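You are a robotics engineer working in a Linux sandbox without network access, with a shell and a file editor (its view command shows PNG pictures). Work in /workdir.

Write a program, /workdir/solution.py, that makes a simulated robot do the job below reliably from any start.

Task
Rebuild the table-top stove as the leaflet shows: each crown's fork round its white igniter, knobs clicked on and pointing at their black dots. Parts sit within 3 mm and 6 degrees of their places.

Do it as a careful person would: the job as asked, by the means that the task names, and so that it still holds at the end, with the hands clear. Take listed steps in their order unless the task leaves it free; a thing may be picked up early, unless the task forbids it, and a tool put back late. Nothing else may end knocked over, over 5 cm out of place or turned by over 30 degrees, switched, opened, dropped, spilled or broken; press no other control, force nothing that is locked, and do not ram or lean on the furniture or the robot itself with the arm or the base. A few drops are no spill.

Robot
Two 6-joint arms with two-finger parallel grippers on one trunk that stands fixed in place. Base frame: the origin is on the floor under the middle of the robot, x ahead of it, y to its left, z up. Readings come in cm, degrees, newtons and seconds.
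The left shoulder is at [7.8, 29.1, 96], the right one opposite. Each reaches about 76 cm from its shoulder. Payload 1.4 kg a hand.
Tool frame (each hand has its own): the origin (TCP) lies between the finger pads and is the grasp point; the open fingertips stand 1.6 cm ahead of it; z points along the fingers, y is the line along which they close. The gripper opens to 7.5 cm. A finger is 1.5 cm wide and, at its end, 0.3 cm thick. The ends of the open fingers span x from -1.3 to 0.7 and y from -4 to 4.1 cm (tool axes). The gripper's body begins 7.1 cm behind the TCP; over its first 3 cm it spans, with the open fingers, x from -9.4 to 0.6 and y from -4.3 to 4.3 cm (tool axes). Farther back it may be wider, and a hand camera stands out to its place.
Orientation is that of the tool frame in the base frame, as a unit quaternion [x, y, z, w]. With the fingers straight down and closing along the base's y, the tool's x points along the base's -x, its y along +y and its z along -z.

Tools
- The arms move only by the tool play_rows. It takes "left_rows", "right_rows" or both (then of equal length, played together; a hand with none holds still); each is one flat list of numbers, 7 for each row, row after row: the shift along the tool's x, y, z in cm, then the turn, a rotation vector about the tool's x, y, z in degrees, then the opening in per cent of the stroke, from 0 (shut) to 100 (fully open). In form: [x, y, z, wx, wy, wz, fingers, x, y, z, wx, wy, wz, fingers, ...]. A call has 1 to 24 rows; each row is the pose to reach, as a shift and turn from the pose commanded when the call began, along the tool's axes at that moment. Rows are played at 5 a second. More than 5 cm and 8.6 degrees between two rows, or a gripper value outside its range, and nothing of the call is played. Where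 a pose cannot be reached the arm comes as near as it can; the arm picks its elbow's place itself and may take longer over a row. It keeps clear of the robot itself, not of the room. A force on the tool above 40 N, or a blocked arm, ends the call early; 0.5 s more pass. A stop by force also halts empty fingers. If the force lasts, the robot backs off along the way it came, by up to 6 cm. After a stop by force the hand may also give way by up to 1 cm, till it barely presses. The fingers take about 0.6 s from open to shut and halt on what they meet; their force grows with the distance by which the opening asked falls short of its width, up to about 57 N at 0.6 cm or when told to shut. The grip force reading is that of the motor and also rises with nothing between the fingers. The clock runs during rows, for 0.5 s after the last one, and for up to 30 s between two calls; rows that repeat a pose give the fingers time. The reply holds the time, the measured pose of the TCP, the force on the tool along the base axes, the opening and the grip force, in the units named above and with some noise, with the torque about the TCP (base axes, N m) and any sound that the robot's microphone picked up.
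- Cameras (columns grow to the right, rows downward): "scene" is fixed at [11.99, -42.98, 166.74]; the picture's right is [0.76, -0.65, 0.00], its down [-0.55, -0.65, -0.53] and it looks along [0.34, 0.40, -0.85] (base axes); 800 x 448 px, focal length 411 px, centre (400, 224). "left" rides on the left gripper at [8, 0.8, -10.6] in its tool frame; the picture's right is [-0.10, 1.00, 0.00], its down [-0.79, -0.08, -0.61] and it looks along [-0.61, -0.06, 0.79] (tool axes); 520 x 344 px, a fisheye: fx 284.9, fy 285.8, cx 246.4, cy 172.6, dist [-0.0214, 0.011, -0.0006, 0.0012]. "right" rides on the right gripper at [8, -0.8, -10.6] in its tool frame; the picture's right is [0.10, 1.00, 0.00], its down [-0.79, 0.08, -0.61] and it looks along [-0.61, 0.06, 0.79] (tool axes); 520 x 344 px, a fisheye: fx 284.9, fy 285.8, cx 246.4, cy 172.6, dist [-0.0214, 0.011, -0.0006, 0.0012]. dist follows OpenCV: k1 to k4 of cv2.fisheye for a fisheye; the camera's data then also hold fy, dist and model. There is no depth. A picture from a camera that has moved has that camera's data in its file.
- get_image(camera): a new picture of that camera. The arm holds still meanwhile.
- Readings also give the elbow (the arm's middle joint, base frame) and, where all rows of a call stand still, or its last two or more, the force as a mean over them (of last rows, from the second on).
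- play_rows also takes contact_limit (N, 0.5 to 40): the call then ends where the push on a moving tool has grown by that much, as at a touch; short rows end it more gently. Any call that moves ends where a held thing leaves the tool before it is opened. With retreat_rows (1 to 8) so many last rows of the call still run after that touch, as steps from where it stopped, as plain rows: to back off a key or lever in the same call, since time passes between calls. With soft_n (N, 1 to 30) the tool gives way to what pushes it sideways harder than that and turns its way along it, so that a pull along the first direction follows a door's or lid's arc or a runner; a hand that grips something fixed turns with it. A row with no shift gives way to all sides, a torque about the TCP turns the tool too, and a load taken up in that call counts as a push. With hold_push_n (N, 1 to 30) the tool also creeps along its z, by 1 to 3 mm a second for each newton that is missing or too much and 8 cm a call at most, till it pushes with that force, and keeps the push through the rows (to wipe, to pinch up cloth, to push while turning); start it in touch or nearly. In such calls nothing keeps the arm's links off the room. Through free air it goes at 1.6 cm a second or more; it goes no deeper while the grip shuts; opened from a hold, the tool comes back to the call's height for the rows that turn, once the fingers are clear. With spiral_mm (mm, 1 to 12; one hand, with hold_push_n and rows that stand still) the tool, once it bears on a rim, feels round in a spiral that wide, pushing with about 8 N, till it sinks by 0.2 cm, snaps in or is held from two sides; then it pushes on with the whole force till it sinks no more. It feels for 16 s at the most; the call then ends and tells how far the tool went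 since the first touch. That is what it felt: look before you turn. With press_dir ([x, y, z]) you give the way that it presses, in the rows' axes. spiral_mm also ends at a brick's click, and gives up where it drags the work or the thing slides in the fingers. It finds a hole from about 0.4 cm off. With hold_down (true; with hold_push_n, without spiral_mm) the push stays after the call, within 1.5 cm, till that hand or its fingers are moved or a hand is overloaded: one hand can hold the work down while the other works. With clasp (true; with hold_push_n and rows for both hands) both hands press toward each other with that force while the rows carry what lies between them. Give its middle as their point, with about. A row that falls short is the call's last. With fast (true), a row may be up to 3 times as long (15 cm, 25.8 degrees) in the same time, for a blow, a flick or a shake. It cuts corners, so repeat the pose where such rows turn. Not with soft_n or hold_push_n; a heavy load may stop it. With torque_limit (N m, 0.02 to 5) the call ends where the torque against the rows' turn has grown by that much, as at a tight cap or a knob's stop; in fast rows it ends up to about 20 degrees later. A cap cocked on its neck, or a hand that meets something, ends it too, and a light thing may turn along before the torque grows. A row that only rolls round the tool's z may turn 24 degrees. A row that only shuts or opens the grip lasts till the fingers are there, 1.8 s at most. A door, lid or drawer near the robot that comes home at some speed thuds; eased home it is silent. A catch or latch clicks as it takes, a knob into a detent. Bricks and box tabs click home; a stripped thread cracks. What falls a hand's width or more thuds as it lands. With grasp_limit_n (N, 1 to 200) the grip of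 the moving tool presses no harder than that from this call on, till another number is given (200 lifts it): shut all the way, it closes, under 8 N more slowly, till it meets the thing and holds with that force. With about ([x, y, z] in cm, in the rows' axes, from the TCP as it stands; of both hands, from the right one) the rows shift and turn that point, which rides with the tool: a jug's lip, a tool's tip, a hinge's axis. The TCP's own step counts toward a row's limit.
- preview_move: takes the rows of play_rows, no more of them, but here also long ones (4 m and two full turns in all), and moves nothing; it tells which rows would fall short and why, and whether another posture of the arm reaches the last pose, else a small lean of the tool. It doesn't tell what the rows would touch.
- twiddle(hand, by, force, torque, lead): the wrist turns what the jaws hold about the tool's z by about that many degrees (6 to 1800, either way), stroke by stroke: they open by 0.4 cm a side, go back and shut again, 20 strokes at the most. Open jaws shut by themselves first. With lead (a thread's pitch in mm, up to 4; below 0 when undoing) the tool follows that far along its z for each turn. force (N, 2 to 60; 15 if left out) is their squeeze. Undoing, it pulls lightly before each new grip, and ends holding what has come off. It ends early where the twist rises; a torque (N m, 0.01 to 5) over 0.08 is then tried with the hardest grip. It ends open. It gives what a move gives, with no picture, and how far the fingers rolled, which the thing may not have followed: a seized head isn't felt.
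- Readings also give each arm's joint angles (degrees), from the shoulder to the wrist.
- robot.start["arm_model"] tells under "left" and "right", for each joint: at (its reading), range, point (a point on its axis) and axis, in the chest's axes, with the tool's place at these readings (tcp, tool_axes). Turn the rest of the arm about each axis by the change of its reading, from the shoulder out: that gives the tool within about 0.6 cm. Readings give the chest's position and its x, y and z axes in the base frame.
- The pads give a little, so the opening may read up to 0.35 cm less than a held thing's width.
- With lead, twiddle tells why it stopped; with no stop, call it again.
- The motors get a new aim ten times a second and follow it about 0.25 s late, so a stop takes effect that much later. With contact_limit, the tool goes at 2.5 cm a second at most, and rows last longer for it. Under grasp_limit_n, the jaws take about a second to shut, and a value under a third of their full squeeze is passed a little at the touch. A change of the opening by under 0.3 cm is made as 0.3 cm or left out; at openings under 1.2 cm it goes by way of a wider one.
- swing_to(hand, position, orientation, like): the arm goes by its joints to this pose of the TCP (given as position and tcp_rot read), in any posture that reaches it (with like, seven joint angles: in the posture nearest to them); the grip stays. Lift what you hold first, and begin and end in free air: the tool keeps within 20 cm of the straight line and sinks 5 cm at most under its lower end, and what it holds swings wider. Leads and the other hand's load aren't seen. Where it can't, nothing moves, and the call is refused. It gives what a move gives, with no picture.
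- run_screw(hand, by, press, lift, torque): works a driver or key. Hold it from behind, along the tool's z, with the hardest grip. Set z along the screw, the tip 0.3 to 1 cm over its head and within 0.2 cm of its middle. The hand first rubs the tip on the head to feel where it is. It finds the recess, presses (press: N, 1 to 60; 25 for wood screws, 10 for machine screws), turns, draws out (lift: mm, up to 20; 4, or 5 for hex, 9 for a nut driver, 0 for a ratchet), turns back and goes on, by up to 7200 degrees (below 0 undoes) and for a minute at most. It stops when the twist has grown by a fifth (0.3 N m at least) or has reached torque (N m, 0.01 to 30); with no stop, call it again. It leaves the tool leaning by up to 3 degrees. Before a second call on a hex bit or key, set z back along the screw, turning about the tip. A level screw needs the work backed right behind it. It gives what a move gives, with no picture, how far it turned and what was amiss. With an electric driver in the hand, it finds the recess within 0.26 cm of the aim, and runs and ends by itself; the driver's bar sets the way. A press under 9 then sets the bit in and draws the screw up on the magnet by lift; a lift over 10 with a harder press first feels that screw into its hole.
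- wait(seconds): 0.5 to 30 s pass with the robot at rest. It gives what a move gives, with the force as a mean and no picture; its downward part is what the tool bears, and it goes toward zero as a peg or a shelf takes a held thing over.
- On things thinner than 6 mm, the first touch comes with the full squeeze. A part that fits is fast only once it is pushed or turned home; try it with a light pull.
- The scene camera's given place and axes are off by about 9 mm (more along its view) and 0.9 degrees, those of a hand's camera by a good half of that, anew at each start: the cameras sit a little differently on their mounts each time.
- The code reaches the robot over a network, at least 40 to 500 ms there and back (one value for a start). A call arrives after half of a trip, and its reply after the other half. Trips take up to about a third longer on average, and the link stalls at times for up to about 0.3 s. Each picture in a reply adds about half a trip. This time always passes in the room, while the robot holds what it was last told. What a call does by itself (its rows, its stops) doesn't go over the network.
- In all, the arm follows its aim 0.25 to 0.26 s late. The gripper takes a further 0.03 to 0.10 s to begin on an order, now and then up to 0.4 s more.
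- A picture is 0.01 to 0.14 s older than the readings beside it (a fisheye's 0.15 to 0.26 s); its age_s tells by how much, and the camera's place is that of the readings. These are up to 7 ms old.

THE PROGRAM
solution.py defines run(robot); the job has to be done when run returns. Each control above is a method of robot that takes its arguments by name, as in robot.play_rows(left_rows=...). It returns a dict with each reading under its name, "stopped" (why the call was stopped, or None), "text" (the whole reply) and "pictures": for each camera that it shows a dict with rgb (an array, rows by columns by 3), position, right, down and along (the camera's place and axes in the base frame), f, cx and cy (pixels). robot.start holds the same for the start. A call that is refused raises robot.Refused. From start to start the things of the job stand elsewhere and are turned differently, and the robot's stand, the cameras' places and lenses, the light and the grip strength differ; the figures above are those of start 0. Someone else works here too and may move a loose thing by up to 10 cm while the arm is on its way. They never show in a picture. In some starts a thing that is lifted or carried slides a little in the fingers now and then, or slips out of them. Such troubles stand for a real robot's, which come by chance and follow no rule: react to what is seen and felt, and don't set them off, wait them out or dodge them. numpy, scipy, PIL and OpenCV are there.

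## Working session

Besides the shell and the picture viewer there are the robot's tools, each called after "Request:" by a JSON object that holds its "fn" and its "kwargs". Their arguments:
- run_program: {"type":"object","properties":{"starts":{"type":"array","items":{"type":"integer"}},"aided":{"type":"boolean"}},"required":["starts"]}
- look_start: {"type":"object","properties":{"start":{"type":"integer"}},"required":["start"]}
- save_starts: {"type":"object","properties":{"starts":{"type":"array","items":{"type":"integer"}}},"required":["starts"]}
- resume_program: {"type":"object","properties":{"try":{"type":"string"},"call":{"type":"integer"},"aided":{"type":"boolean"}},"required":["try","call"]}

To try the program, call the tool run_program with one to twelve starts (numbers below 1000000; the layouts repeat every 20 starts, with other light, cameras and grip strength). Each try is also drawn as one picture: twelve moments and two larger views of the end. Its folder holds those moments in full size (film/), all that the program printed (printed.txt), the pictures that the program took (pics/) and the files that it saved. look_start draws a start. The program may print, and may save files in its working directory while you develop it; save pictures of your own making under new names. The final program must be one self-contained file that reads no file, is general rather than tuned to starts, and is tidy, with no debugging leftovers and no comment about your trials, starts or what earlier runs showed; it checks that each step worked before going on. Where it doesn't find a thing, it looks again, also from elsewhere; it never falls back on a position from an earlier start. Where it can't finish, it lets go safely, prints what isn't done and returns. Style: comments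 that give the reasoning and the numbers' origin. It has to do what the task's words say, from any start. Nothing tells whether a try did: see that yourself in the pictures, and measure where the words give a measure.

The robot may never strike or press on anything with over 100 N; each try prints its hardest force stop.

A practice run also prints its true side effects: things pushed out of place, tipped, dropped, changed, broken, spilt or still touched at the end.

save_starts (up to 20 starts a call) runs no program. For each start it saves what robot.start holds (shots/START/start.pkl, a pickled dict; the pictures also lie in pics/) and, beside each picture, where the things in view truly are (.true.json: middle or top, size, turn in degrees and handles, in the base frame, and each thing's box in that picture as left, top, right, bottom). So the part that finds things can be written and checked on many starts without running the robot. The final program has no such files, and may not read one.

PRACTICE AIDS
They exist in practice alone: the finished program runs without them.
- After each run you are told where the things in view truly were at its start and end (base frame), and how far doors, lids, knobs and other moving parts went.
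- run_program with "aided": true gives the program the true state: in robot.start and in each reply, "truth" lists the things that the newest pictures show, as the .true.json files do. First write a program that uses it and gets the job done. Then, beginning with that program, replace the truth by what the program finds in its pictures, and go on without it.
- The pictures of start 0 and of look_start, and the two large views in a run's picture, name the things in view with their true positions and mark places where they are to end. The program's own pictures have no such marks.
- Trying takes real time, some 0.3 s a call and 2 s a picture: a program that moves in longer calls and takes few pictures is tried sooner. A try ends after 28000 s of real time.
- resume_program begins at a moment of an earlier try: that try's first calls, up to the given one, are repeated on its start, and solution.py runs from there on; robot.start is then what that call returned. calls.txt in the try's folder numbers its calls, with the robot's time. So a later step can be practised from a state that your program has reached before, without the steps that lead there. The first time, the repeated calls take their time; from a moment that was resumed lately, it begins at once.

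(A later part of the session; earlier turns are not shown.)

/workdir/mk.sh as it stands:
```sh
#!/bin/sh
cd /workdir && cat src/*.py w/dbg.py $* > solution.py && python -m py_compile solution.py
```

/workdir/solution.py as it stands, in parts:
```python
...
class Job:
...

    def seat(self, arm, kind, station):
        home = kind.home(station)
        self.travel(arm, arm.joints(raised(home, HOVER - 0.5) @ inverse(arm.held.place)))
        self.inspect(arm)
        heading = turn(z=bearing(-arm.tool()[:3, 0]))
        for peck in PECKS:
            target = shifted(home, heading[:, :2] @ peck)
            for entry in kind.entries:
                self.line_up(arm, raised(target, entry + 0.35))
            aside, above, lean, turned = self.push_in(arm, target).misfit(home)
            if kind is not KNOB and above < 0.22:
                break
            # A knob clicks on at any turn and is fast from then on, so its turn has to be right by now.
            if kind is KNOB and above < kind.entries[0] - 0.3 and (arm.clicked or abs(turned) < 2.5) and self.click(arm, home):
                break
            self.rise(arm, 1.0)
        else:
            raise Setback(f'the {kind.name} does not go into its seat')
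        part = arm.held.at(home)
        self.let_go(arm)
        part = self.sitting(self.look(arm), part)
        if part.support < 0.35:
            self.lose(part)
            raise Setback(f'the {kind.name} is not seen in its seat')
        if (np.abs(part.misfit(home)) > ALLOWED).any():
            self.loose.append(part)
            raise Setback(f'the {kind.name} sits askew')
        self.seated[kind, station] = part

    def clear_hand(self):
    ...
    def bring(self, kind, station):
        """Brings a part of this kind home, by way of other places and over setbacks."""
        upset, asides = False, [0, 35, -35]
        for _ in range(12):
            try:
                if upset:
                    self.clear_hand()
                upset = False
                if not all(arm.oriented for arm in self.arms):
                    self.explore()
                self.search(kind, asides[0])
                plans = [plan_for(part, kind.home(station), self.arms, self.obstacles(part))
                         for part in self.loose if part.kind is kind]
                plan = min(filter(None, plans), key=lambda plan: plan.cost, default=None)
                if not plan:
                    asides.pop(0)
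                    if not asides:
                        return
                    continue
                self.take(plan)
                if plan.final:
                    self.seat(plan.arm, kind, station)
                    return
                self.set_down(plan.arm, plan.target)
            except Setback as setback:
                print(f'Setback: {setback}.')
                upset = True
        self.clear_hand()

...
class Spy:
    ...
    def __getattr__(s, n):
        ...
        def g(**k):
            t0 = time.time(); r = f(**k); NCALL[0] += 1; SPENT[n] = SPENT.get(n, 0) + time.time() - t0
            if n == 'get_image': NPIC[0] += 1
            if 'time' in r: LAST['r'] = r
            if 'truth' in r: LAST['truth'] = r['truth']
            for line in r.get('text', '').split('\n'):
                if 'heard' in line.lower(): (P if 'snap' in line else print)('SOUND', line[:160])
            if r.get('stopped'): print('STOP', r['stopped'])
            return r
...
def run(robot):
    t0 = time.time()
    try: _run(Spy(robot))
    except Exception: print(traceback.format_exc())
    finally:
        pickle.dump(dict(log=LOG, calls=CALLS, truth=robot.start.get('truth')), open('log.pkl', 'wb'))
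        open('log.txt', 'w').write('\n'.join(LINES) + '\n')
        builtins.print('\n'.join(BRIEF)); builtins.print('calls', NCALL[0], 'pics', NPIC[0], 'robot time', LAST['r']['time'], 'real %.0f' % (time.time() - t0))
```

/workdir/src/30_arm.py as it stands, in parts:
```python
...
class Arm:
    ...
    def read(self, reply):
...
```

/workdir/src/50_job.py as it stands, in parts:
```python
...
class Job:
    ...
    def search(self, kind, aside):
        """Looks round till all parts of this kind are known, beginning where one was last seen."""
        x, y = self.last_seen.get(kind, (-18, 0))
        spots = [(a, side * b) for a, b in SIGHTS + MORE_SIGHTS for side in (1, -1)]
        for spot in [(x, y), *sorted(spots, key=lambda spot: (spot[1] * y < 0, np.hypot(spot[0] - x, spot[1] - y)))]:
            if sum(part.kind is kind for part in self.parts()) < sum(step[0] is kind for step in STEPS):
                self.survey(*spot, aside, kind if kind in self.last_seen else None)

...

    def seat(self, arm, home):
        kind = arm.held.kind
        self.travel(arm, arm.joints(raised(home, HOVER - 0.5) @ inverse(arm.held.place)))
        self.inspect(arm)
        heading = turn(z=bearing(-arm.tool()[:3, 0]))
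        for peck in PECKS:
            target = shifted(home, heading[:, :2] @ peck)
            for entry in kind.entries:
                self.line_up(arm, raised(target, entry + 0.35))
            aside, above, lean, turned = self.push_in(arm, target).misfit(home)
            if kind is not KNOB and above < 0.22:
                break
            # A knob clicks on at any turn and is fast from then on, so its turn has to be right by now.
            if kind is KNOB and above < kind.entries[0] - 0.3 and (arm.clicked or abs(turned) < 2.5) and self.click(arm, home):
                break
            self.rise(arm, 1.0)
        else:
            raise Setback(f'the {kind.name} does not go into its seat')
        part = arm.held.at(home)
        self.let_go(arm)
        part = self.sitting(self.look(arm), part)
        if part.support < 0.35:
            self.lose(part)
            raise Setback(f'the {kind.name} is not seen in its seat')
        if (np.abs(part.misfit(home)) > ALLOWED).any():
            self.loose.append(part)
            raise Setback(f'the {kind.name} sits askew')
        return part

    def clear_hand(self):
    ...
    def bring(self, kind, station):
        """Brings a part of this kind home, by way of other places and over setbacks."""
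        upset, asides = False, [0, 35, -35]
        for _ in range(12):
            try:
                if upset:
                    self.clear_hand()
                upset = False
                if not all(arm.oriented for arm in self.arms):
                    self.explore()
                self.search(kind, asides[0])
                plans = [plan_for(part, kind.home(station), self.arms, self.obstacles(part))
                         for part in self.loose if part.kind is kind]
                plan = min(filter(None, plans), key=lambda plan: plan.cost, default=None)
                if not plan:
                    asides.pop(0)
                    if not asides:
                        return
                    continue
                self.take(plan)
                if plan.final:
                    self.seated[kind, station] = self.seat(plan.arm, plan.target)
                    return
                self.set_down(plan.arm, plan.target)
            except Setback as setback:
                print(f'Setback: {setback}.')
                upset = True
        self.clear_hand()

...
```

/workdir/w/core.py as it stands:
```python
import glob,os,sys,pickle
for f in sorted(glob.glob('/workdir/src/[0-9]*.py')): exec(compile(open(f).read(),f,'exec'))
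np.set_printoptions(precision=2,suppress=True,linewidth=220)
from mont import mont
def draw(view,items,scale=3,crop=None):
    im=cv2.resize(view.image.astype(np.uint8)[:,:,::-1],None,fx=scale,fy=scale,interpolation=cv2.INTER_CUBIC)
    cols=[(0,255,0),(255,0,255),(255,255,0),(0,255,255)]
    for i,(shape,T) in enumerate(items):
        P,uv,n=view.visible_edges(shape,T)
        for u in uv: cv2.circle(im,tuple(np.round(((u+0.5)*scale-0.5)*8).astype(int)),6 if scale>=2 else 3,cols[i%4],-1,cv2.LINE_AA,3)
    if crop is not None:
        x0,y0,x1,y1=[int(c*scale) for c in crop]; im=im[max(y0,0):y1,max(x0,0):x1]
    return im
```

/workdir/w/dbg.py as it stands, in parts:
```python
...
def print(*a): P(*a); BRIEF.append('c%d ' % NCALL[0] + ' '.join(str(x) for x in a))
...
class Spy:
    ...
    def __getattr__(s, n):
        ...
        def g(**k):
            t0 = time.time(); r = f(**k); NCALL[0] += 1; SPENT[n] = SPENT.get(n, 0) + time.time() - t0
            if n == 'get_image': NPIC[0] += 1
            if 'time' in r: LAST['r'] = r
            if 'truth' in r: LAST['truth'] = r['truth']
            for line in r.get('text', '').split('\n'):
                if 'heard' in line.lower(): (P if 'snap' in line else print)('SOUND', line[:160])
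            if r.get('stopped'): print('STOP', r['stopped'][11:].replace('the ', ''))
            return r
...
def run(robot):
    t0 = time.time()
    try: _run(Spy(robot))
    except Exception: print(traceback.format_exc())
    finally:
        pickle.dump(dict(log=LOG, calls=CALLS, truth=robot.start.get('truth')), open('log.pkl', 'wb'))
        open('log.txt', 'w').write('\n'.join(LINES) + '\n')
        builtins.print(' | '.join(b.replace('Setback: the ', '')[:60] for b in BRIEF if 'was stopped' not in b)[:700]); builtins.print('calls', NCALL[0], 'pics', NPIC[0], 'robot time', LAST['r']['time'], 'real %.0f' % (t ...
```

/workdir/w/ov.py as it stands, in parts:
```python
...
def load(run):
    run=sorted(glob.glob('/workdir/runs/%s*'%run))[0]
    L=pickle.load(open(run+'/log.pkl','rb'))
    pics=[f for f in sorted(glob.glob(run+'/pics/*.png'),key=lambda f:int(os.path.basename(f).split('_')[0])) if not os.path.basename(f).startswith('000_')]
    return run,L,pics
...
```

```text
truly, at the end (base frame, cm): table-top stove middle [56.1, 9.5, 77.4], turned -89.0 degrees; pan support middle [59.5, -4.4, 80.9], turned 91.0 degrees; small burner crown middle [58.5, 9.6, 80.2], turned -90.0 degrees; small burner disc middle [59.1, 9.6, 81.0], turned 142.0 degrees; pan support middle [77.9, -27.7, 76.2], turned 152.0 degrees; medium burner crown middle [58.8, -4.4, 80.2], turned -89.0 degrees; medium burner disc middle [59.5, -4.4, 81.0], turned -95.0 degrees; pan support middle [58.9, 23.6, 80.9], turned -179.0 degrees; red stove knob middle [38.6, 29.3, 75.2], turned -83.0 degrees; red stove knob middle [36.7, -6.1, 75.2], turned -110.0 degrees; red stove knob middle [48.0, -19.9, 75.2], turned -63.0 degrees; teal pot lid middle [100.5, -40.0, 75.5], turned 0.0 degrees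; tea infuser middle [98.5, -49.0, 76.6], turned 0.0 degrees; leaflet middle [79.4, 9.0, 87.3], turned -90.0 degrees; tea set saucer middle [111.5, -48.0, 74.8], turned 0.0 degrees; little white pot middle [100.5, -64.1, 77.5], turned -90.0 degrees
c310 Setback: the right arm cannot reach [-0.9  4.   8.1].
c314 Setback: a move was refused: row 1 steps farther than a row can; nothing moved.
c318 Setback: a move was refused: row 1 steps farther than a row can; nothing moved.
c322 Setback: a move was refused: row 1 steps farther than a row can; nothing moved.
c326 Setback: a move was refused: row 1 steps farther than a row can; nothing moved.
c330 Setback: a move was refused: row 1 steps farther than a row can; nothing moved.
c334 Setback: a move was refused: row 1 steps farther than a row can; nothing moved.
c338 Setback: a move was refused: row 1 steps farther than a row can; nothing moved.
c342 Setback: a move was refused: row 1 steps farther than a row can; nothing moved.
c346 Setback: a move was refused: row 1 steps farther than a row can; nothing moved.
c350 Setback: a move was refused: row 1 steps farther than a row can; nothing moved.
c354 Setback: a move was refused: row 1 steps farther than a row can; nothing moved.
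c358 Giving up: a move was refused: row 1 steps farther than a row can; nothing moved.
c358 Not done: the pan support of the small burner.
c358 Not done: the knob of the large burner.
c358 Not done: the knob of the medium burner.
c358 Not done: the knob of the small burner.
calls 358 pics 89 robot time 696.0 real 1151

start 14: the program ran to its end; ended at 789 s after 474 calls; force stops 0; side effects: th grate1 is still touched; picture: runs/013_start14/film.png
truly, at the start (base frame, cm): table-top stove middle [59.4, 4.9, 77.4], turned -91.0 degrees; large burner crown middle [42.1, 13.7, 74.8], turned 114.0 degrees; large burner disc middle [57.3, -33.0, 74.6], turned -126.0 degrees; pan support middle [72.6, 36.7, 76.1], turned -23.0 degrees; small burner crown middle [43.0, -3.2, 74.8], turned -32.0 degrees; small burner disc middle [47.0, -27.4, 74.6], turned 114.0 degrees; pan support middle [72.6, -29.8, 76.1], turned 101.0 degrees; medium burner crown middle [40.5, 4.9, 74.8], turned 99.0 degrees; medium burner disc middle [39.1, -28.0, 74.6], turned -119.0 degrees; pan support middle [51.3, 35.8, 76.1], turned -169.0 degrees; red stove knob middle [43.2, 24.4, 75.2], turned -75.0 degrees; red stove knob middle [42.0, -11.0, 75.2], turned -113.0 degrees; red stove knob middle [41.4, -19.2, 75.2], turned -33.0 degrees
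truly, at the end (base frame, cm): table-top stove middle [59.4, 4.9, 77.4], turned -91.0 degrees; large burner crown middle [62.0, 18.8, 80.2], turned -91.0 degrees; large burner disc middle [62.6, 18.8, 81.0], turned -107.0 degrees; pan support middle [72.6, 36.7, 76.1], turned -23.0 degrees; small burner crown middle [61.8, 4.9, 80.2], turned -92.0 degrees; small burner disc middle [62.5, 4.9, 81.0], turned 113.0 degrees; pan support middle [75.7, -28.7, 76.2], turned 120.0 degrees; medium burner crown middle [61.5, -9.2, 80.2], turned -91.0 degrees; medium burner disc middle [62.1, -9.3, 81.0], turned -119.0 degrees; pan support middle [62.6, 18.7, 80.9], turned 179.0 degrees; red stove knob middle [43.2, 24.4, 75.2], turned -75.0 degrees; red stove knob middle [42.0, -11.0, 75.2], turned -113.0 degrees; red stove knob middle [41.4, -19.2, 75.2], turned -33.0 degrees; leaflet middle [82.9, 3.9, 87.3], turned -90.0 degrees; teal pot lid middle [105.5, -45.0, 75.5], turned 0.0 degrees; tea infuser middle [103.5, -54.0, 76.6], turned 0.0 degrees
c160 STOP stopped in row 17 (right hand): the held thing left the tool; the commanded pose is now the measured one
c160 Setback: the right arm was stopped: stopped in row 17 (right hand): the held thing left the tool; the commanded pose is now the measured one.
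c226 STOP stopped in row 6 (right hand): the held thing left the tool; the commanded pose is now the measured one
c226 Setback: the right arm was stopped: stopped in row 6 (right hand): the held thing left the tool; the commanded pose is now the measured one.
c270 Setback: the left arm cannot reach [-0.7 10.3  8.2].
c272 STOP stopped in row 4 (left hand): the held thing left the tool; the commanded pose is now the measured one
c272 Setback: the left arm was stopped: stopped in row 4 (left hand): the held thing left the tool; the commanded pose is now the measured one.
c306 Setback: the right arm cannot reach [ -0.9 -10.3   8.1].
c322 Setback: the right arm cannot reach [ -0.8 -10.    8.1].
c338 Setback: the right arm cannot reach [ -0.8 -10.2   8.4].
c355 Setback: the right arm cannot reach [ -0.7 -10.1   8.3].
c369 Setback: the right arm cannot reach [ -1.  -10.2   8.3].
c385 Setback: the right arm cannot reach [ -0.9 -10.2   8.1].
c401 Setback: the right arm cannot reach [ -0.9 -10.1   8. ].
c418 Setback: the right arm cannot reach [ -0.8 -10.2   8.1].
c432 Setback: the right arm cannot reach [ -0.9 -10.1   8.3].
c446 Setback: the right arm cannot reach [ -0.8 -10.    8.4].
c464 Setback: the right arm cannot reach [ -0.9 -10.2   8.1].
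c468 Setback: a move was refused: row 1 steps farther than a row can; nothing moved.
c472 Giving up: a move was refused: row 1 steps farther than a row can; nothing moved.
c472 Not done: the pan support of the medium burner.
c472 Not done: the pan support of the small burner.
c472 Not done: the knob of the large burner.
c472 Not done: the knob of the medium burner.
c472 Not done: the knob of the small burner.
calls 472 pics 116 robot time 788.2 real 1268

start 15: the program ran to its end; ended at 1555 s after 888 calls; force stops 0; side effects: none; picture: runs/013_start15/film.png
truly, at the start (base frame, cm): table-top stove middle [60.0, -6.0, 77.4], turned -90.0 degrees; large burner crown middle [43.8, 5.2, 74.8], turned 167.0 degrees; large burner disc middle [51.9, -32.5, 74.6], turned -78.0 degrees; pan support middle [78.0, 25.3, 76.1], turned -79.0 degrees; small burner crown middle [44.5, -14.4, 74.8], turned -70.0 degrees; small burner disc middle [50.0, -43.0, 74.6], turned 108.0 degrees; pan support middle [64.9, -39.6, 76.1], turned -21.0 degrees; medium burner crown middle [40.7, -4.1, 74.8], turned 74.0 degrees; medium burner disc middle [42.5, -35.3, 74.6], turned 3.0 degrees; pan support middle [46.9, 30.8, 76.1], turned -120.0 degrees; red stove knob middle [41.5, 17.5, 75.2], turned -152.0 degrees; red stove knob middle [42.0, -21.0, 75.2], turned -110.0 degrees; red stove knob middle [43.5, -27.5, 75.2], turned -40.0 degrees
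truly, at the end (base frame, cm): table-top stove middle [60.0, -6.0, 77.4], turned -90.0 degrees; large burner crown middle [62.4, 8.1, 80.2], turned -90.0 degrees; large burner disc middle [63.1, 8.0, 81.0], turned -3.0 degrees; pan support middle [78.0, 25.3, 76.1], turned -79.0 degrees; small burner crown middle [62.4, -5.9, 80.2], turned -89.0 degrees; small burner disc middle [54.7, -44.5, 74.6], turned 106.0 degrees; pan support middle [65.9, -40.1, 76.1], turned -25.0 degrees; medium burner crown middle [62.4, -19.9, 80.2], turned -90.0 degrees; medium burner disc middle [63.1, -19.9, 81.0], turned 3.0 degrees; pan support middle [63.0, 8.1, 80.9], turned 180.0 degrees; red stove knob middle [52.4, 8.0, 80.2], turned -91.0 degrees; red stove knob middle [52.4, -20.0, 80.2], turned -90.0 degrees; red stove knob middle [52.4, -6.0, 80.2], turned -90.0 degrees
 hand): the held thing left the tool; the commanded pose is now the measured one
c92 Setback: the right arm was stopped: stopped in row 7 (right hand): the held thing left the tool; the commanded pose is now the measured one.
c196 Setback: the left arm cannot reach [ 3.5 14.4  7.5].
c215 Setback: the left arm cannot reach [ 3.4 14.3  7.4].
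c233 Setback: the left arm cannot reach [ 3.1 14.5  7.4].
c251 Setback: the left arm cannot reach [ 3.1 14.7  7.4].
c269 Setback: the left arm cannot reach [ 3.2 14.7  7.5].
c287 Setback: the left arm cannot reach [ 3.1 14.6  7.4].
c299 Setback: the large disc is not where it was.
c318 STOP stopped in row 3 (left hand): the held thing left the tool; the commanded pose is now the measured one
c318 Setback: the left arm was stopped: stopped in row 3 (left hand): the held thing left the tool; the commanded pose is now the measured one.
c385 Setback: the right arm cannot reach [2.4 0.2 7.3].
c400 Setback: the right arm cannot reach [2.4 0.3 7.6].
c421 Setback: the right arm cannot reach [2.5 0.3 7.4].
c435 Setback: the right arm cannot reach [2.3 0.4 7.4].
c450 Setback: the right arm cannot reach [2.4 0.2 7.6].
c465 Setback: the right arm cannot reach [2.3 0.3 7.5].
c480 Setback: the right arm cannot reach [2.4 0.4 7.5].
c497 Setback: the right arm cannot reach [2.4 0.3 7.4].
c513 Setback: the right arm cannot reach [2.6 0.3 7.4].
c532 Setback: the right arm cannot reach [2.4 0.3 7.3].
c550 Setback: the right arm cannot reach [2.3 0.3 7.3].
c565 Setback: the right arm cannot reach [2.4 0.3 7.5].
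c612 Setback: the right arm cannot reach [ -0.8 -10.3   8.2].
c628 Setback: the right arm cannot reach [ -0.7 -10.2   8.3].
c646 Setback: the right arm cannot reach [ -0.8 -10.3   8.4].
c664 Setback: the right arm cannot reach [ -0.8 -10.3   8.4].
c685 Setback: the right arm cannot reach [ -0.8 -10.2   8.2].
c699 Setback: the right arm cannot reach [ -0.8 -10.2   8.4].
c714 Setback: the right arm cannot reach [ -0.9 -10.4   8.2].
c730 Setback: the right arm cannot reach [ -0.8 -10.3   8.3].
c749 Setback: the right arm cannot reach [ -0.8 -10.3   8.2].
c763 Setback: the right arm cannot reach [ -0.9 -10.2   8.4].
c777 Setback: the right arm cannot reach [ -0.8 -10.2   8.5].
c791 Setback: the right arm cannot reach [ -0.8 -10.2   8.5].
c888 Not done: the small disc of the small burner.
c888 Not done: the pan support of the medium burner.
c888 Not done: the pan support of the small burner.
calls 888 pics 189 robot time 1555.3 real 2424
```

```bash
cd /workdir && python - <<'EOF'
def sub(f, a, b):
    s=open(f).read(); assert s.count(a)==1, (f,a,s.count(a)); open(f,'w').write(s.replace(a,b))
f='src/50_job.py'
sub(f,'''    def seat(self, arm, kind, station):
        home = kind.home(station)
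''','''    def seat(self, arm, home):
        kind = arm.held.kind
''')
sub(f,"        self.seated[kind, station] = part\n","        return part\n")
sub(f,"                    self.seat(plan.arm, kind, station)\n","                    self.seated[kind, station] = self.seat(plan.arm, plan.target)\n")
sub('w/dbg.py',"builtins.print('\\n'.join(BRIEF));","builtins.print(' | '.join(b.replace('Setback: the ', '')[:60] for b in BRIEF if 'was stopped' not in b)[:700]);")
sub('w/dbg.py',"print('STOP', r['stopped'])","print('STOP', r['stopped'][11:].replace('the ', ''))")
EOF
awk '/c371/{p=1} p' runs/013_start1/log.txt | grep -v "^ *loose" | cut -c1-130 | sed -n '1,26p'; echo ...; grep -v "^ *loose" runs/013_start1/log.txt | cut -c1-130 | tail -42 | head -30
```

```text
clear_hand c371 
survey c373 [ -4. -23.   0.]
  #82 c376 fix 0.80/651 d0.31
survey c376 [  0 -15   0]
  #83 c378 fix 0.80/685 d0.21
survey c378 [ -8 -35   0]
  #84 c380 fix 0.80/384 d0.18
TAKE medium disc right [ -4.95 -24.43  -4.8 ] tilt 35 head 89 cost 4.3 final c380
  #85 c382 fix 0.62/493 d0.25
  close [ -4.71 -24.27  -5.16] -0.0 miss [ 0.56 -0.23 -4.69]
  #86 c386 fix NO 0.65/107 d0.26
  close [ -4.7  -24.37  -5.23] 0.0 miss [-0.28 -0.05 -0.52]
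  #87 c391 fix 0.62/111 d0.26
  close [ -4.73 -24.25  -5.13] -0.0 miss [-0.27 -0.08 -0.5 ]
  #88 c396 fix 0.65/111 d0.14
  close [ -4.72 -24.2   -5.14] 0.0 miss [-0.26 -0.03 -0.5 ]
  #89 c401 fix NO 0.68/109 d0.23
  close [ -4.73 -24.22  -5.25] 0.0 miss [-0.28  0.03 -0.52]
Setback: the fingers do not get to the medium disc.
clear_hand c401 
TAKE medium disc right [ -4.73 -24.22  -5.25] tilt 40 head 90 cost 5.3 final c403
  #90 c405 fix 0.59/476 d0.11
  close [ -4.72 -24.08  -5.25] 0.0 miss [ 0.64  0.01 -4.02]
  #91 c407 fix 0.65/351 d0.05
  close [ -4.64 -24.09  -5.18] 0.0 miss [ 0.27  0.02 -0.44]
  #92 c412 fix 0.64/330 d0.11
...
Setback: the fingers do not get to the medium disc.
clear_hand c533 
TAKE medium disc right [ -4.74 -23.98  -5.17] tilt 40 head 90 cost 6.4 final c535
  #120 c537 fix 0.60/394 d0.14
  close [ -4.65 -23.91  -5.27] 0.0 miss [-1.66  0.7  -1.85]
  #121 c542 fix 0.54/332 d0.26
Setback: the medium disc is not where it was.
clear_hand c542 
survey c544 [ -5. -24.   0.]
  #122 c546 fix 0.80/509 d0.42
survey c546 [  0 -15   0]
  #123 c548 fix 0.81/527 d0.19
TAKE medium disc right [ -5.47 -23.57  -4.79] tilt 35 head 89 cost 7.8 final c548
  #124 c550 fix 0.65/508 d0.51
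Setback: the medium disc is not where it was.
clear_hand c550 
survey c552 [ -5. -24.   0.]
  #125 c554 fix 0.76/292 d0.23
survey c554 [  0 -15   0]
  #126 c556 fix 0.80/453 d0.20
TAKE medium disc right [ -5.48 -23.58  -4.8 ] tilt 35 head 89 cost 7.7 final c556
  #127 c558 fix 0.61/508 d0.52
  close [ -5.25 -23.76  -4.81] 0.0 miss [-0.6  -2.43 -4.85]
  #128 c563 fix 0.59/533 d0.93
  close [ -5.27 -23.73  -4.77] 0.0 miss [-0.85 -2.35 -4.71]
  STOP stopped in row 1 (right hand): the force on the tool passed its limit at 42 N (the readings are from after the stop); the c
Setback: the right arm was stopped: stopped in row 1 (right hand): the force on the tool passed its limit at 42 N (the readings ar
clear_hand c566 
  STOP stopped in row 6 (right hand): the force on the tool passed its limit at 40 N (the readings are from after the stop); the c
Setback: the right arm was stopped: stopped in row 6 (right hand): the force on the tool passed its limit at 40 N (the readings ar
```

```bash
cd /workdir/w && python ov.py 013_start1 82 85 86 128 && python - <<'EOF'
import pickle,numpy as np
np.set_printoptions(precision=1,suppress=True,linewidth=200)
L=pickle.load(open('/workdir/runs/013_start1/log.pkl','rb'))
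for c in L['calls']:
    if 383<=c['call']<=392 or c['call']>=556: print(c['call'],c['tool'][:3,3],c['aim']-c['q'],c['force'])
EOF
sed -n '/TAKE medium disc/,/c371/p' ../runs/013_start1/log.txt | grep -v "^ *loose" | head -12 | cut -c1-140
```

```text
383 [ -4.4 -25.   -2.8] [ 0.   0.2  0.1 -0.4  0.1 -0.3] [-2.0, -0.1, 0.3]
384 [ -4.3 -24.9  -2.8] [0.1 0.5 0.2 0.2 0.2 0. ] [1.7, -1.2, 2.9]
385 [ -4.4 -24.9  -2.9] [0.1 0.6 0.3 0.5 0.3 0.2] [0.1, 0.3, 1.4]
387 [ -4.4 -24.9  -2.9] [-0.   0.5  1.2 -0.6  0.3  0.1] [2.0, -0.9, 3.2]
388 [ -4.4 -24.9  -3. ] [ 0.   0.9  1.5 -0.4  0.5 -0.1] [3.5, -1.1, 6.0]
389 [ -4.4 -24.9  -2.9] [ 0.   1.7  1.1  0.1  0.7 -0.1] [2.6, -1.4, 4.3]
390 [ -4.4 -24.9  -3. ] [ 0.   2.   1.4  0.1  1.  -0.1] [0.6, -0.7, 6.7]
392 [ -4.4 -24.8  -2.7] [ 0.   0.6  1.1 -0.5  0.4  0.1] [1.0, -0.9, 2.3]
557 [ -4.6 -22.2   1.5] [  2.7  28.2 -43.6  21.9  14.3  -3.8] [-5.2, 0.2, 20.1]
559 [ -4.6 -21.8   1.3] [  2.7  29.3 -38.3  17.4  19.4  -3.4] [-1.0, -1.8, 30.0]
560 [ -4.5 -21.8   0.9] [  2.6  28.5 -34.6  14.2  20.8  -3.5] [-6.9, -2.7, 31.6]
561 [ -4.6 -21.9   0.8] [  2.4  27.8 -33.2  12.7  21.9  -3.6] [-5.5, -2.5, 33.1]
562 [ -4.5 -21.9   0.8] [  2.1  27.5 -32.4  12.1  23.1  -4.3] [-4.9, -0.8, 32.1]
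564 [ -4.3 -21.9   1.7] [  2.5  29.3 -35.2  14.1  22.4  -3.4] [-10.3, -1.7, 33.0]
565 [ -4.4 -21.9   1.5] [  2.2  29.1 -32.9  11.8  23.6  -3.5] [-10.7, -1.0, 36.3]
567 [ -4.5 -21.7   2.8] [-0.1 -0.3  0.7  0.3 -1.3  0.6] [-1.8, -0.5, 3.4]
TAKE medium disc right [-17.87 -28.18  -4.75] tilt 30 head -30 cost 2.3 final c362
  #80 c366 fix 0.74/273 d0.25
  close [-17.71 -28.08  -4.81] 0.0 miss [ 0.03  0.06 -4.57]
  #81 c368 fix 0.67/183 d0.08
  close [-17.73 -28.1   -4.74] 0.0 miss [ 0.07 -0.03 -0.15]
seat c370 
  STOP stopped in row 6 (right hand): the held thing left the tool; the commanded pose is now the measured one
Setback: the right arm was stopped: stopped in row 6 (right hand): the held thing left the tool; the commanded pose is now the measured one.
clear_hand c371 
TAKE medium disc right [ -4.95 -24.43  -4.8 ] tilt 35 head 89 cost 4.3 final c380
  #85 c382 fix 0.62/493 d0.25
  close [ -4.71 -24.27  -5.16] -0.0 miss [ 0.56 -0.23 -4.69]
```

View /workdir/w/a.png

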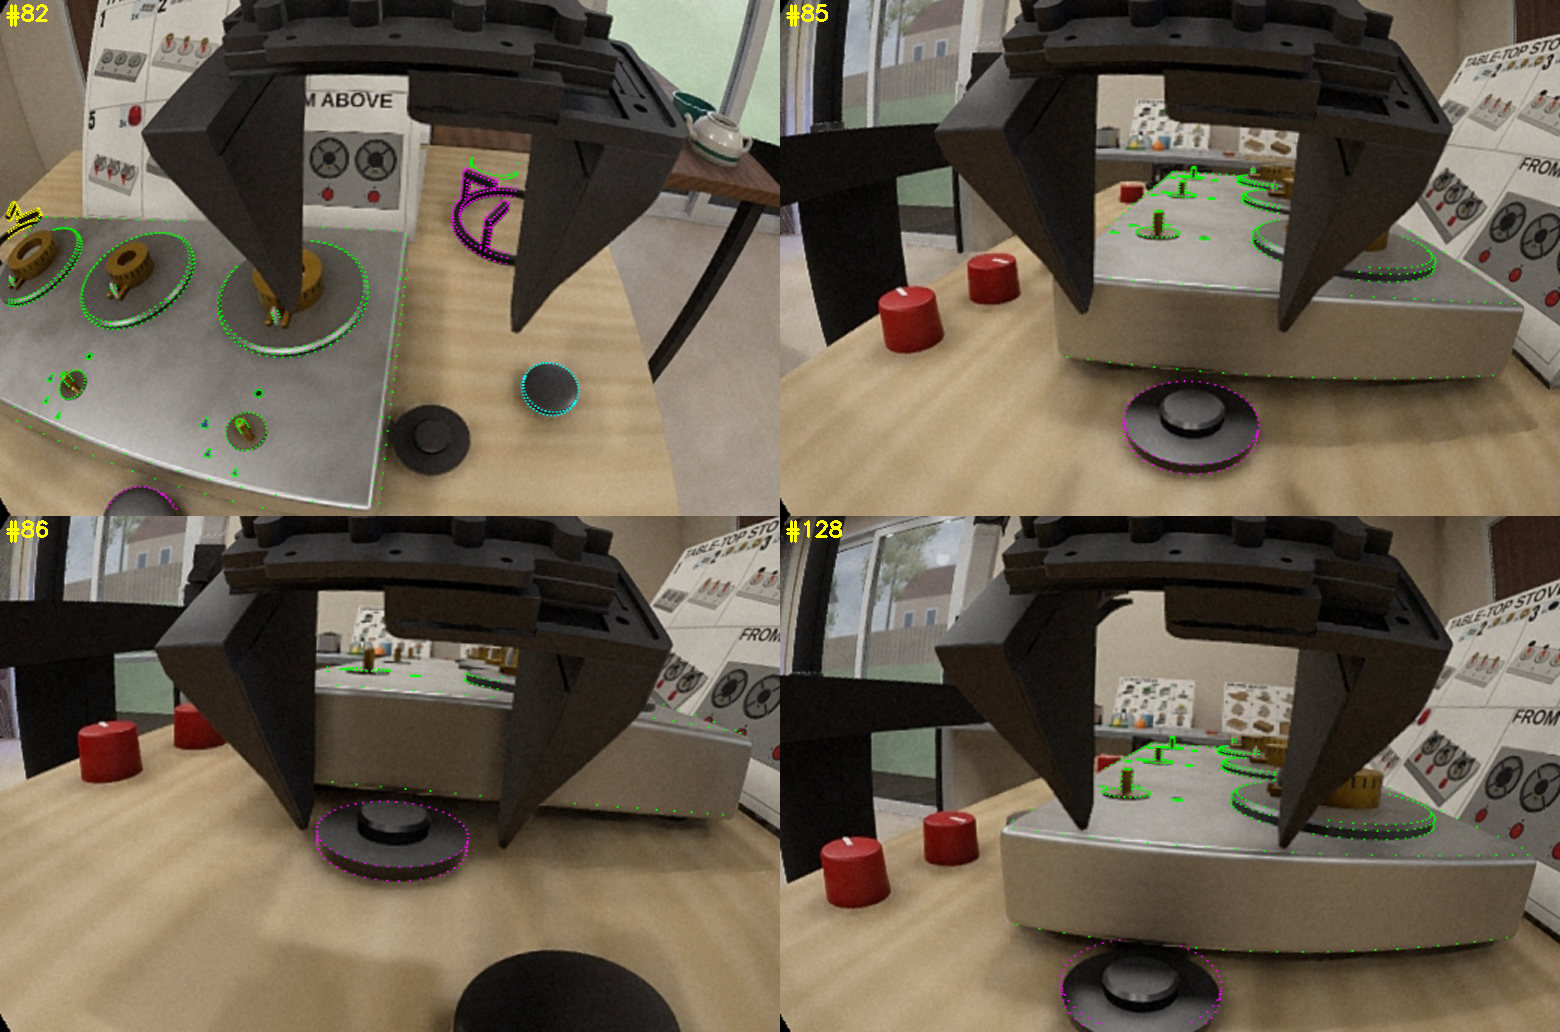

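```bash
cd /workdir && python - <<'EOF'
import pickle,glob,re,numpy as np
np.set_printoptions(precision=1,suppress=True,linewidth=200)
for r in sorted(glob.glob('runs/013_*')):
    T=open(r+'/log.txt').read().split('\n'); L=pickle.load(open(r+'/log.pkl','rb'))
    print(r[9:],'carries',sum(l.startswith(('seat','set_down')) for l in T),'slid',sum('SLID' in l for l in T))
    for i,l in enumerate(T):
        if 'STOP' in l and 'left the tool' in l:
            tk=[x for x in T[:i] if x.startswith('TAKE')]; ctx=[x for x in T[:i] if re.match(r' *(seat|set_down|clear_hand|TAKE|lower|push_in|let_go)',x)][-1].strip()[:14]
            c=int(re.search(r'c(\d+)',[x for x in T[i:] if 'clear_hand' in x][0]).group(1))
            nx=[x for x in T[i:] if x.startswith('TAKE')][0]; after=[x for x in L['calls'] if x['call']>c][0]
            print('   c%d'%c,'take no',len(tk),tk[-1][5:45],'|',ctx,re.search(r'row \d+',l).group(0),'hand',after['tool'][:3,3],'->',nx[5:48])
EOF
```

```text
start1 carries 17 slid 0
   c371 take no 17 medium disc right [-17.87 -28.18  -4.75] | seat c370 row 6 hand [ -4.3 -22.6   5.6] -> medium disc right [ -4.95 -24.43  -4.8 ] ti
start10 carries 32 slid 1
   c184 take no 7 large disc right [-11.65 -37.59  -4.71]  | TAKE large dis row 6 hand [-11.6 -37.2   0.9] -> large disc right [-11.52 -37.48  -4.74] til
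   c471 take no 23 small disc right [-17.97 -34.72  -4.78]  | lower c470 row 6 hand [-17.8 -34.7  -1.8] -> small disc right [-18.9  -36.07  -4.74] til
start12 carries 30 slid 4
   c32 take no 1 large crown left [-18.25  11.59  -4.73]  | seat c31 row 1 hand [-18.6  11.1   2.3] -> large crown left [-19.46  11.36  -4.75] til
start13 carries 11 slid 1
start14 carries 22 slid 2
   c160 take no 6 large disc right [ -1.51 -37.9   -4.78]  | set_down c159 row 17 hand [-17.3  -8.    2.3] -> large disc left [-15.99  -8.95  -4.74] tilt
   c226 take no 9 small disc right [-11.82 -32.47  -4.78]  | TAKE small dis row 6 hand [-12.2 -32.9   1.8] -> small disc right [-11.43 -32.49  -4.75] til
   c272 take no 11 pan support left [-8.61 30.76 -4.88] til | clear_hand c27 row 4 hand [-11.1  26.5   4.2] -> pan support left [-8.79 29.01 -4.74] tilt 3
start15 carries 43 slid 2
   c92 take no 3 medium crown right [-19.79   2.04  -4.87 | TAKE medium cr row 7 hand [-19.8   2.2   2.2] -> medium crown right [-19.72   2.06  -4.7 ] t
   c318 take no 15 large disc left [-15.64  -5.65  -4.77] t | seat c317 row 3 hand [-13.8  -4.2   6.9] -> large disc left [-15.92  -5.57  -4.76] tilt
start3 carries 46 slid 0
start4 carries 23 slid 2
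   c312 take no 13 small disc right [  0.19 -36.03  -4.88]  | TAKE small dis row 7 hand [  0.2 -36.    1.6] -> small disc right [  0.31 -36.05  -4.77] til
start5 carries 31 slid 1
start6 carries 44 slid 3
   c27 take no 1 large crown left [-17.39   8.03  -4.73]  | TAKE large cro row 7 hand [-17.1   8.3   2.2] -> large crown left [-17.37   8.32  -4.74] til
   c632 take no 30 pan support right [  4.15 -32.53  -4.73] | TAKE pan suppo row 7 hand [  0.1 -31.9   4.2] -> pan support right [  3.47 -32.5   -4.85] ti
   c744 take no 37 pan support right [  3.71 -32.47  -4.72] | TAKE pan suppo row 9 hand [  0.1 -31.4   5.2] -> pan support right [  3.54 -32.19  -4.85] ti
start8 carries 34 slid 2
   c403 take no 18 small disc right [ -3.83 -36.14  -4.61]  | TAKE small dis row 6 hand [ -4.1 -36.1   1.6] -> small disc right [ -3.49 -36.17  -4.75] til
   c493 take no 23 pan support right [  6.21 -31.57  -4.77] | TAKE pan suppo row 8 hand [  2.9 -29.5   4.9] -> pan support right [  6.1  -31.7   -4.81] ti
start9 carries 33 slid 3
```

```bash
cd /workdir && wc -l src/*.py && cat mk.sh && cat src/00_head.py src/10_geom.py src/12_kin.py
```

```text
    8 src/00_head.py
  155 src/10_geom.py
   54 src/12_kin.py
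  121 src/15_models.py
  184 src/20_vision.py
  229 src/25_parts.py
  259 src/30_arm.py
  119 src/40_plan.py
  358 src/50_job.py
 1487 total
#!/bin/sh
cd /workdir && cat src/*.py w/dbg.py $* > solution.py && python -m py_compile solution.py
import copy
import itertools

import cv2
import numpy as np
from scipy.ndimage import gaussian_filter1d
from scipy.spatial import ConvexHull
from scipy.spatial.transform import Rotation


# ----------------------------------------------------------------------------------------------
# Poses: 4 x 4 matrices, lengths in cm, angles in degrees.
# ----------------------------------------------------------------------------------------------

def pose(position=(0, 0, 0), axes=None):
    T = np.eye(4)
    T[:3, 3] = position
    if axes is not None:
        T[:3, :3] = axes
    return T


def turn(x=0.0, y=0.0, z=0.0):
    """The rotation matrix of a rotation vector."""
    return cv2.Rodrigues(np.radians([x, y, z]))[0]


def upright(x, y, z, yaw=0.0):
    return pose((x, y, z), turn(z=yaw))


def inverse(T):
    return pose(-T[:3, :3].T @ T[:3, 3], T[:3, :3].T)


def carry(T, points):
    return np.asarray(points, float) @ T[:3, :3].T + T[:3, 3]


def step(v):
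    """The pose that a small shift (3) and turn (3) stand for."""
    return pose(v[:3], turn(*v[3:]))


def unstep(T):
    return np.r_[T[:3, 3], Rotation.from_matrix(T[:3, :3]).as_rotvec(degrees=True)]


def shifted(T, by):
    return pose(by) @ T


def yaw_of(T):
    return np.degrees(np.arctan2(T[1, 0], T[0, 0]))


def lean_of(T):
    return np.degrees(np.arccos(np.clip(T[2, 2], -1, 1)))


def wrap(angle, period=360.0):
    return (angle + period / 2) % period - period / 2


def norm(v):
    return np.linalg.norm(v, axis=-1)


def bearing(v):
    return np.degrees(np.arctan2(v[1], v[0]))


def level(angle):
    """The level unit vector with this bearing."""
    return np.array([np.cos(np.radians(angle)), np.sin(np.radians(angle)), 0.0])


def unit(v):
    return v / (norm(v)[..., None] + 1e-12)


# ----------------------------------------------------------------------------------------------
# Shapes: the edges that a camera sees of a thing, and convex solids for what the thing hides.
# ----------------------------------------------------------------------------------------------

class Shape:
    def __init__(self):
        self.solids, self.walls = [], []
        self.points, self.tangents = np.zeros((2, 0, 3))

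    def solid(self, corners):
        corners = np.asarray(corners, float)
        planes = ConvexHull(corners).equations
        planes = planes[np.unique(planes.round(4) + 0.0, axis=0, return_index=True)[1]]
        middle = corners.mean(0)
        self.solids.append((planes, middle, norm(corners - middle).max()))

    def add(self, points, tangents):
        self.points, self.tangents = np.vstack([self.points, points]), np.vstack([self.tangents, tangents])

    def line(self, a, b, count):
        a, b = np.asarray(a, float), np.asarray(b, float)
        self.add(a + (np.arange(count)[:, None] + 0.5) / count * (b - a), np.tile(unit(b - a), (count, 1)))

    def path(self, corners, count):
        for a, b in zip(corners, corners[1:]):
            self.line(a, b, count)

    def circle(self, x, y, z, radius, count):
        a = (np.arange(count) + 0.5) * 2 * np.pi / count
        self.add(np.c_[x + radius * np.cos(a), y + radius * np.sin(a), np.full(count, z)],
                 np.c_[-np.sin(a), np.cos(a), 0 * a])

    def box(self, low, high, counts=(0, 0, 0), yaw=0.0):
        """A box, with so many samples on its edges along x, y and z."""
        picks = np.array(list(itertools.product((0, 1), repeat=3)))
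        corners = np.where(picks, high, low) @ turn(z=yaw).T
        self.solid(corners)
        for i, j in itertools.combinations(range(8), 2):
            differs = np.flatnonzero(picks[i] != picks[j])
            if len(differs) == 1 and counts[differs[0]]:
                self.line(corners[i], corners[j], counts[differs[0]])

    def lathe(self, x, y, profile, counts, wall=True):
        """A convex solid of revolution from its (radius, height) corners, with samples on each."""
        self.solid([(x, y, z) + r * level(a) for r, z in profile for a in np.arange(16) * 22.5])
        for (r, z), count in zip(profile, counts):
            if count:
                self.circle(x, y, z, r, count)
        if wall:
            self.walls.append((x, y, *profile[0], *profile[1]))

    def edges(self, eye):
        """Points and tangents of all creases, and of the round walls' outlines as seen from eye."""
        points, tangents = [self.points], [self.tangents]
        share = np.array([[0.15], [0.38], [0.62], [0.85]])
        for x, y, r0, z0, r1, z1 in self.walls:
            away = eye[:2] - (x, y)
            radius = r0 + (r1 - r0) * (eye[2] - z0) / (z1 - z0)
            half = np.degrees(np.arccos(np.clip(radius / (norm(away) + 1e-9), -1, 1)))
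            for side in (-1, 1):
                out = level(bearing(away) + side * half)
                a, b = (x, y, z0) + r0 * out, (x, y, z1) + r1 * out
                points.append(a + share * (b - a))
                tangents.append(np.tile(unit(b - a), (4, 1)))
        return np.vstack(points), np.vstack(tangents)

    def hides(self, eye, points, grow):
        """Which points have one of the solids, grown by so much, between them and the eye."""
        hidden = np.zeros(len(points), bool)
        rays = eye - points
        ways = unit(rays)
        for planes, middle, radius in self.solids:
            near = np.flatnonzero((eye - middle) @ (eye - middle) - (ways @ (eye - middle)) ** 2
                                  < (radius + 2 * abs(grow)) ** 2)
            if len(near):
                outside = points[near] @ planes[:, :3].T + planes[:, 3] - grow
                rate = rays[near] @ planes[:, :3].T
                crossing = -outside / np.where(np.abs(rate) < 1e-9, 1e-9, rate)
                enters = np.where(rate < -1e-9, crossing, 0).max(1)
                leaves = np.where(rate < -1e-9, 1, crossing).min(1)
                hidden[near] |= np.maximum(enters, 0) < np.minimum(leaves, 1)
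        return hidden


# ----------------------------------------------------------------------------------------------
# The arm's geometry, from robot.start["arm_model"]: a turret, three parallel pitch joints, a
# sideways wrist joint and a roll. side is 1 for the left arm and -1 for its mirror image.
# ----------------------------------------------------------------------------------------------

DOWN = np.diag([-1.0, 1.0, -1.0])
UPPER_ARM, FOREARM, WRIST = 26.4, np.array([-6.0, 0.0, 24.5]), 7.4
WRIST_TO_TCP = np.array([4.4, 0.0, 16.63])
STRAIGHT = np.degrees(np.arctan2(-FOREARM[0], FOREARM[2]))  # the elbow's reading when it is straight
LOWEST, HIGHEST = np.array([[-148, -88, STRAIGHT, -88, 2, -118], [173, 118, 175, 88, 178, 118]])


def turret(side):
    return np.array([6.0, 30.0 * side, 96.0])


def leaning(heading, tilt):
    """Tool axes with the fingers tilted from straight down towards this heading, the camera behind."""
    return turn(z=heading) @ turn(y=-tilt) @ DOWN


def forward(side, q):
    T = upright(*turret(side), -side * q[0])
    for link, joint in (((2, 0, 0), turn(y=q[1])), ((0, 0, UPPER_ARM), turn(y=q[2])), (FOREARM, turn(y=q[3] - 180)),
                        ((0, 0, -WRIST), turn(x=side * (q[4] - 90)) @ turn(z=side * q[5]) @ DOWN)):
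        T = T @ pose(link, joint)
    return T @ pose(WRIST_TO_TCP)


def joints_for(side, T):
    """The elbow-up joint angles for poses T (..., 4, 4), and how many cm of reach are left over."""
    wrist = T[..., :3, 3] - T[..., :3, :3] @ WRIST_TO_TCP - turret(side)
    azimuth = np.arctan2(wrist[..., 1], wrist[..., 0])
    c, s = np.cos(azimuth)[..., None], np.sin(azimuth)[..., None]
    R = T[..., :3, :3] @ DOWN
    x, y, z = c * R[..., 0, :] + s * R[..., 1, :], c * R[..., 1, :] - s * R[..., 0, :], R[..., 2, :]
    pitch, sideways = np.arctan2(x[..., 2], z[..., 2]), np.arcsin(np.clip(-y[..., 2], -1, 1))
    out = norm(wrist[..., :2]) - 2 + WRIST * np.sin(pitch)
    up = wrist[..., 2] + WRIST * np.cos(pitch)
    span, forearm = np.hypot(out, up), norm(FOREARM)
    bend = np.arccos(np.clip((span ** 2 - UPPER_ARM ** 2 - forearm ** 2) / (2 * UPPER_ARM * forearm), -1, 1))
    shoulder = np.arctan2(out, up) - np.arctan2(forearm * np.sin(bend), UPPER_ARM + forearm * np.cos(bend))
    elbow = bend + np.radians(STRAIGHT)
    q = np.stack([-side * azimuth, shoulder, elbow, pitch + np.pi - shoulder - elbow, np.pi / 2 + side * sideways,
                  side * np.arctan2(y[..., 0], y[..., 1])], axis=-1)
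    return np.degrees(q), UPPER_ARM + forearm - span


def jacobian(side, q):
    """Shift (cm) and turn (degrees) of the tool along its own axes for a degree of each joint."""
    back = inverse(forward(side, q))
    return np.stack([unstep(back @ forward(side, q + d)) for d in np.eye(6) * 0.01], axis=1) / 0.01
```

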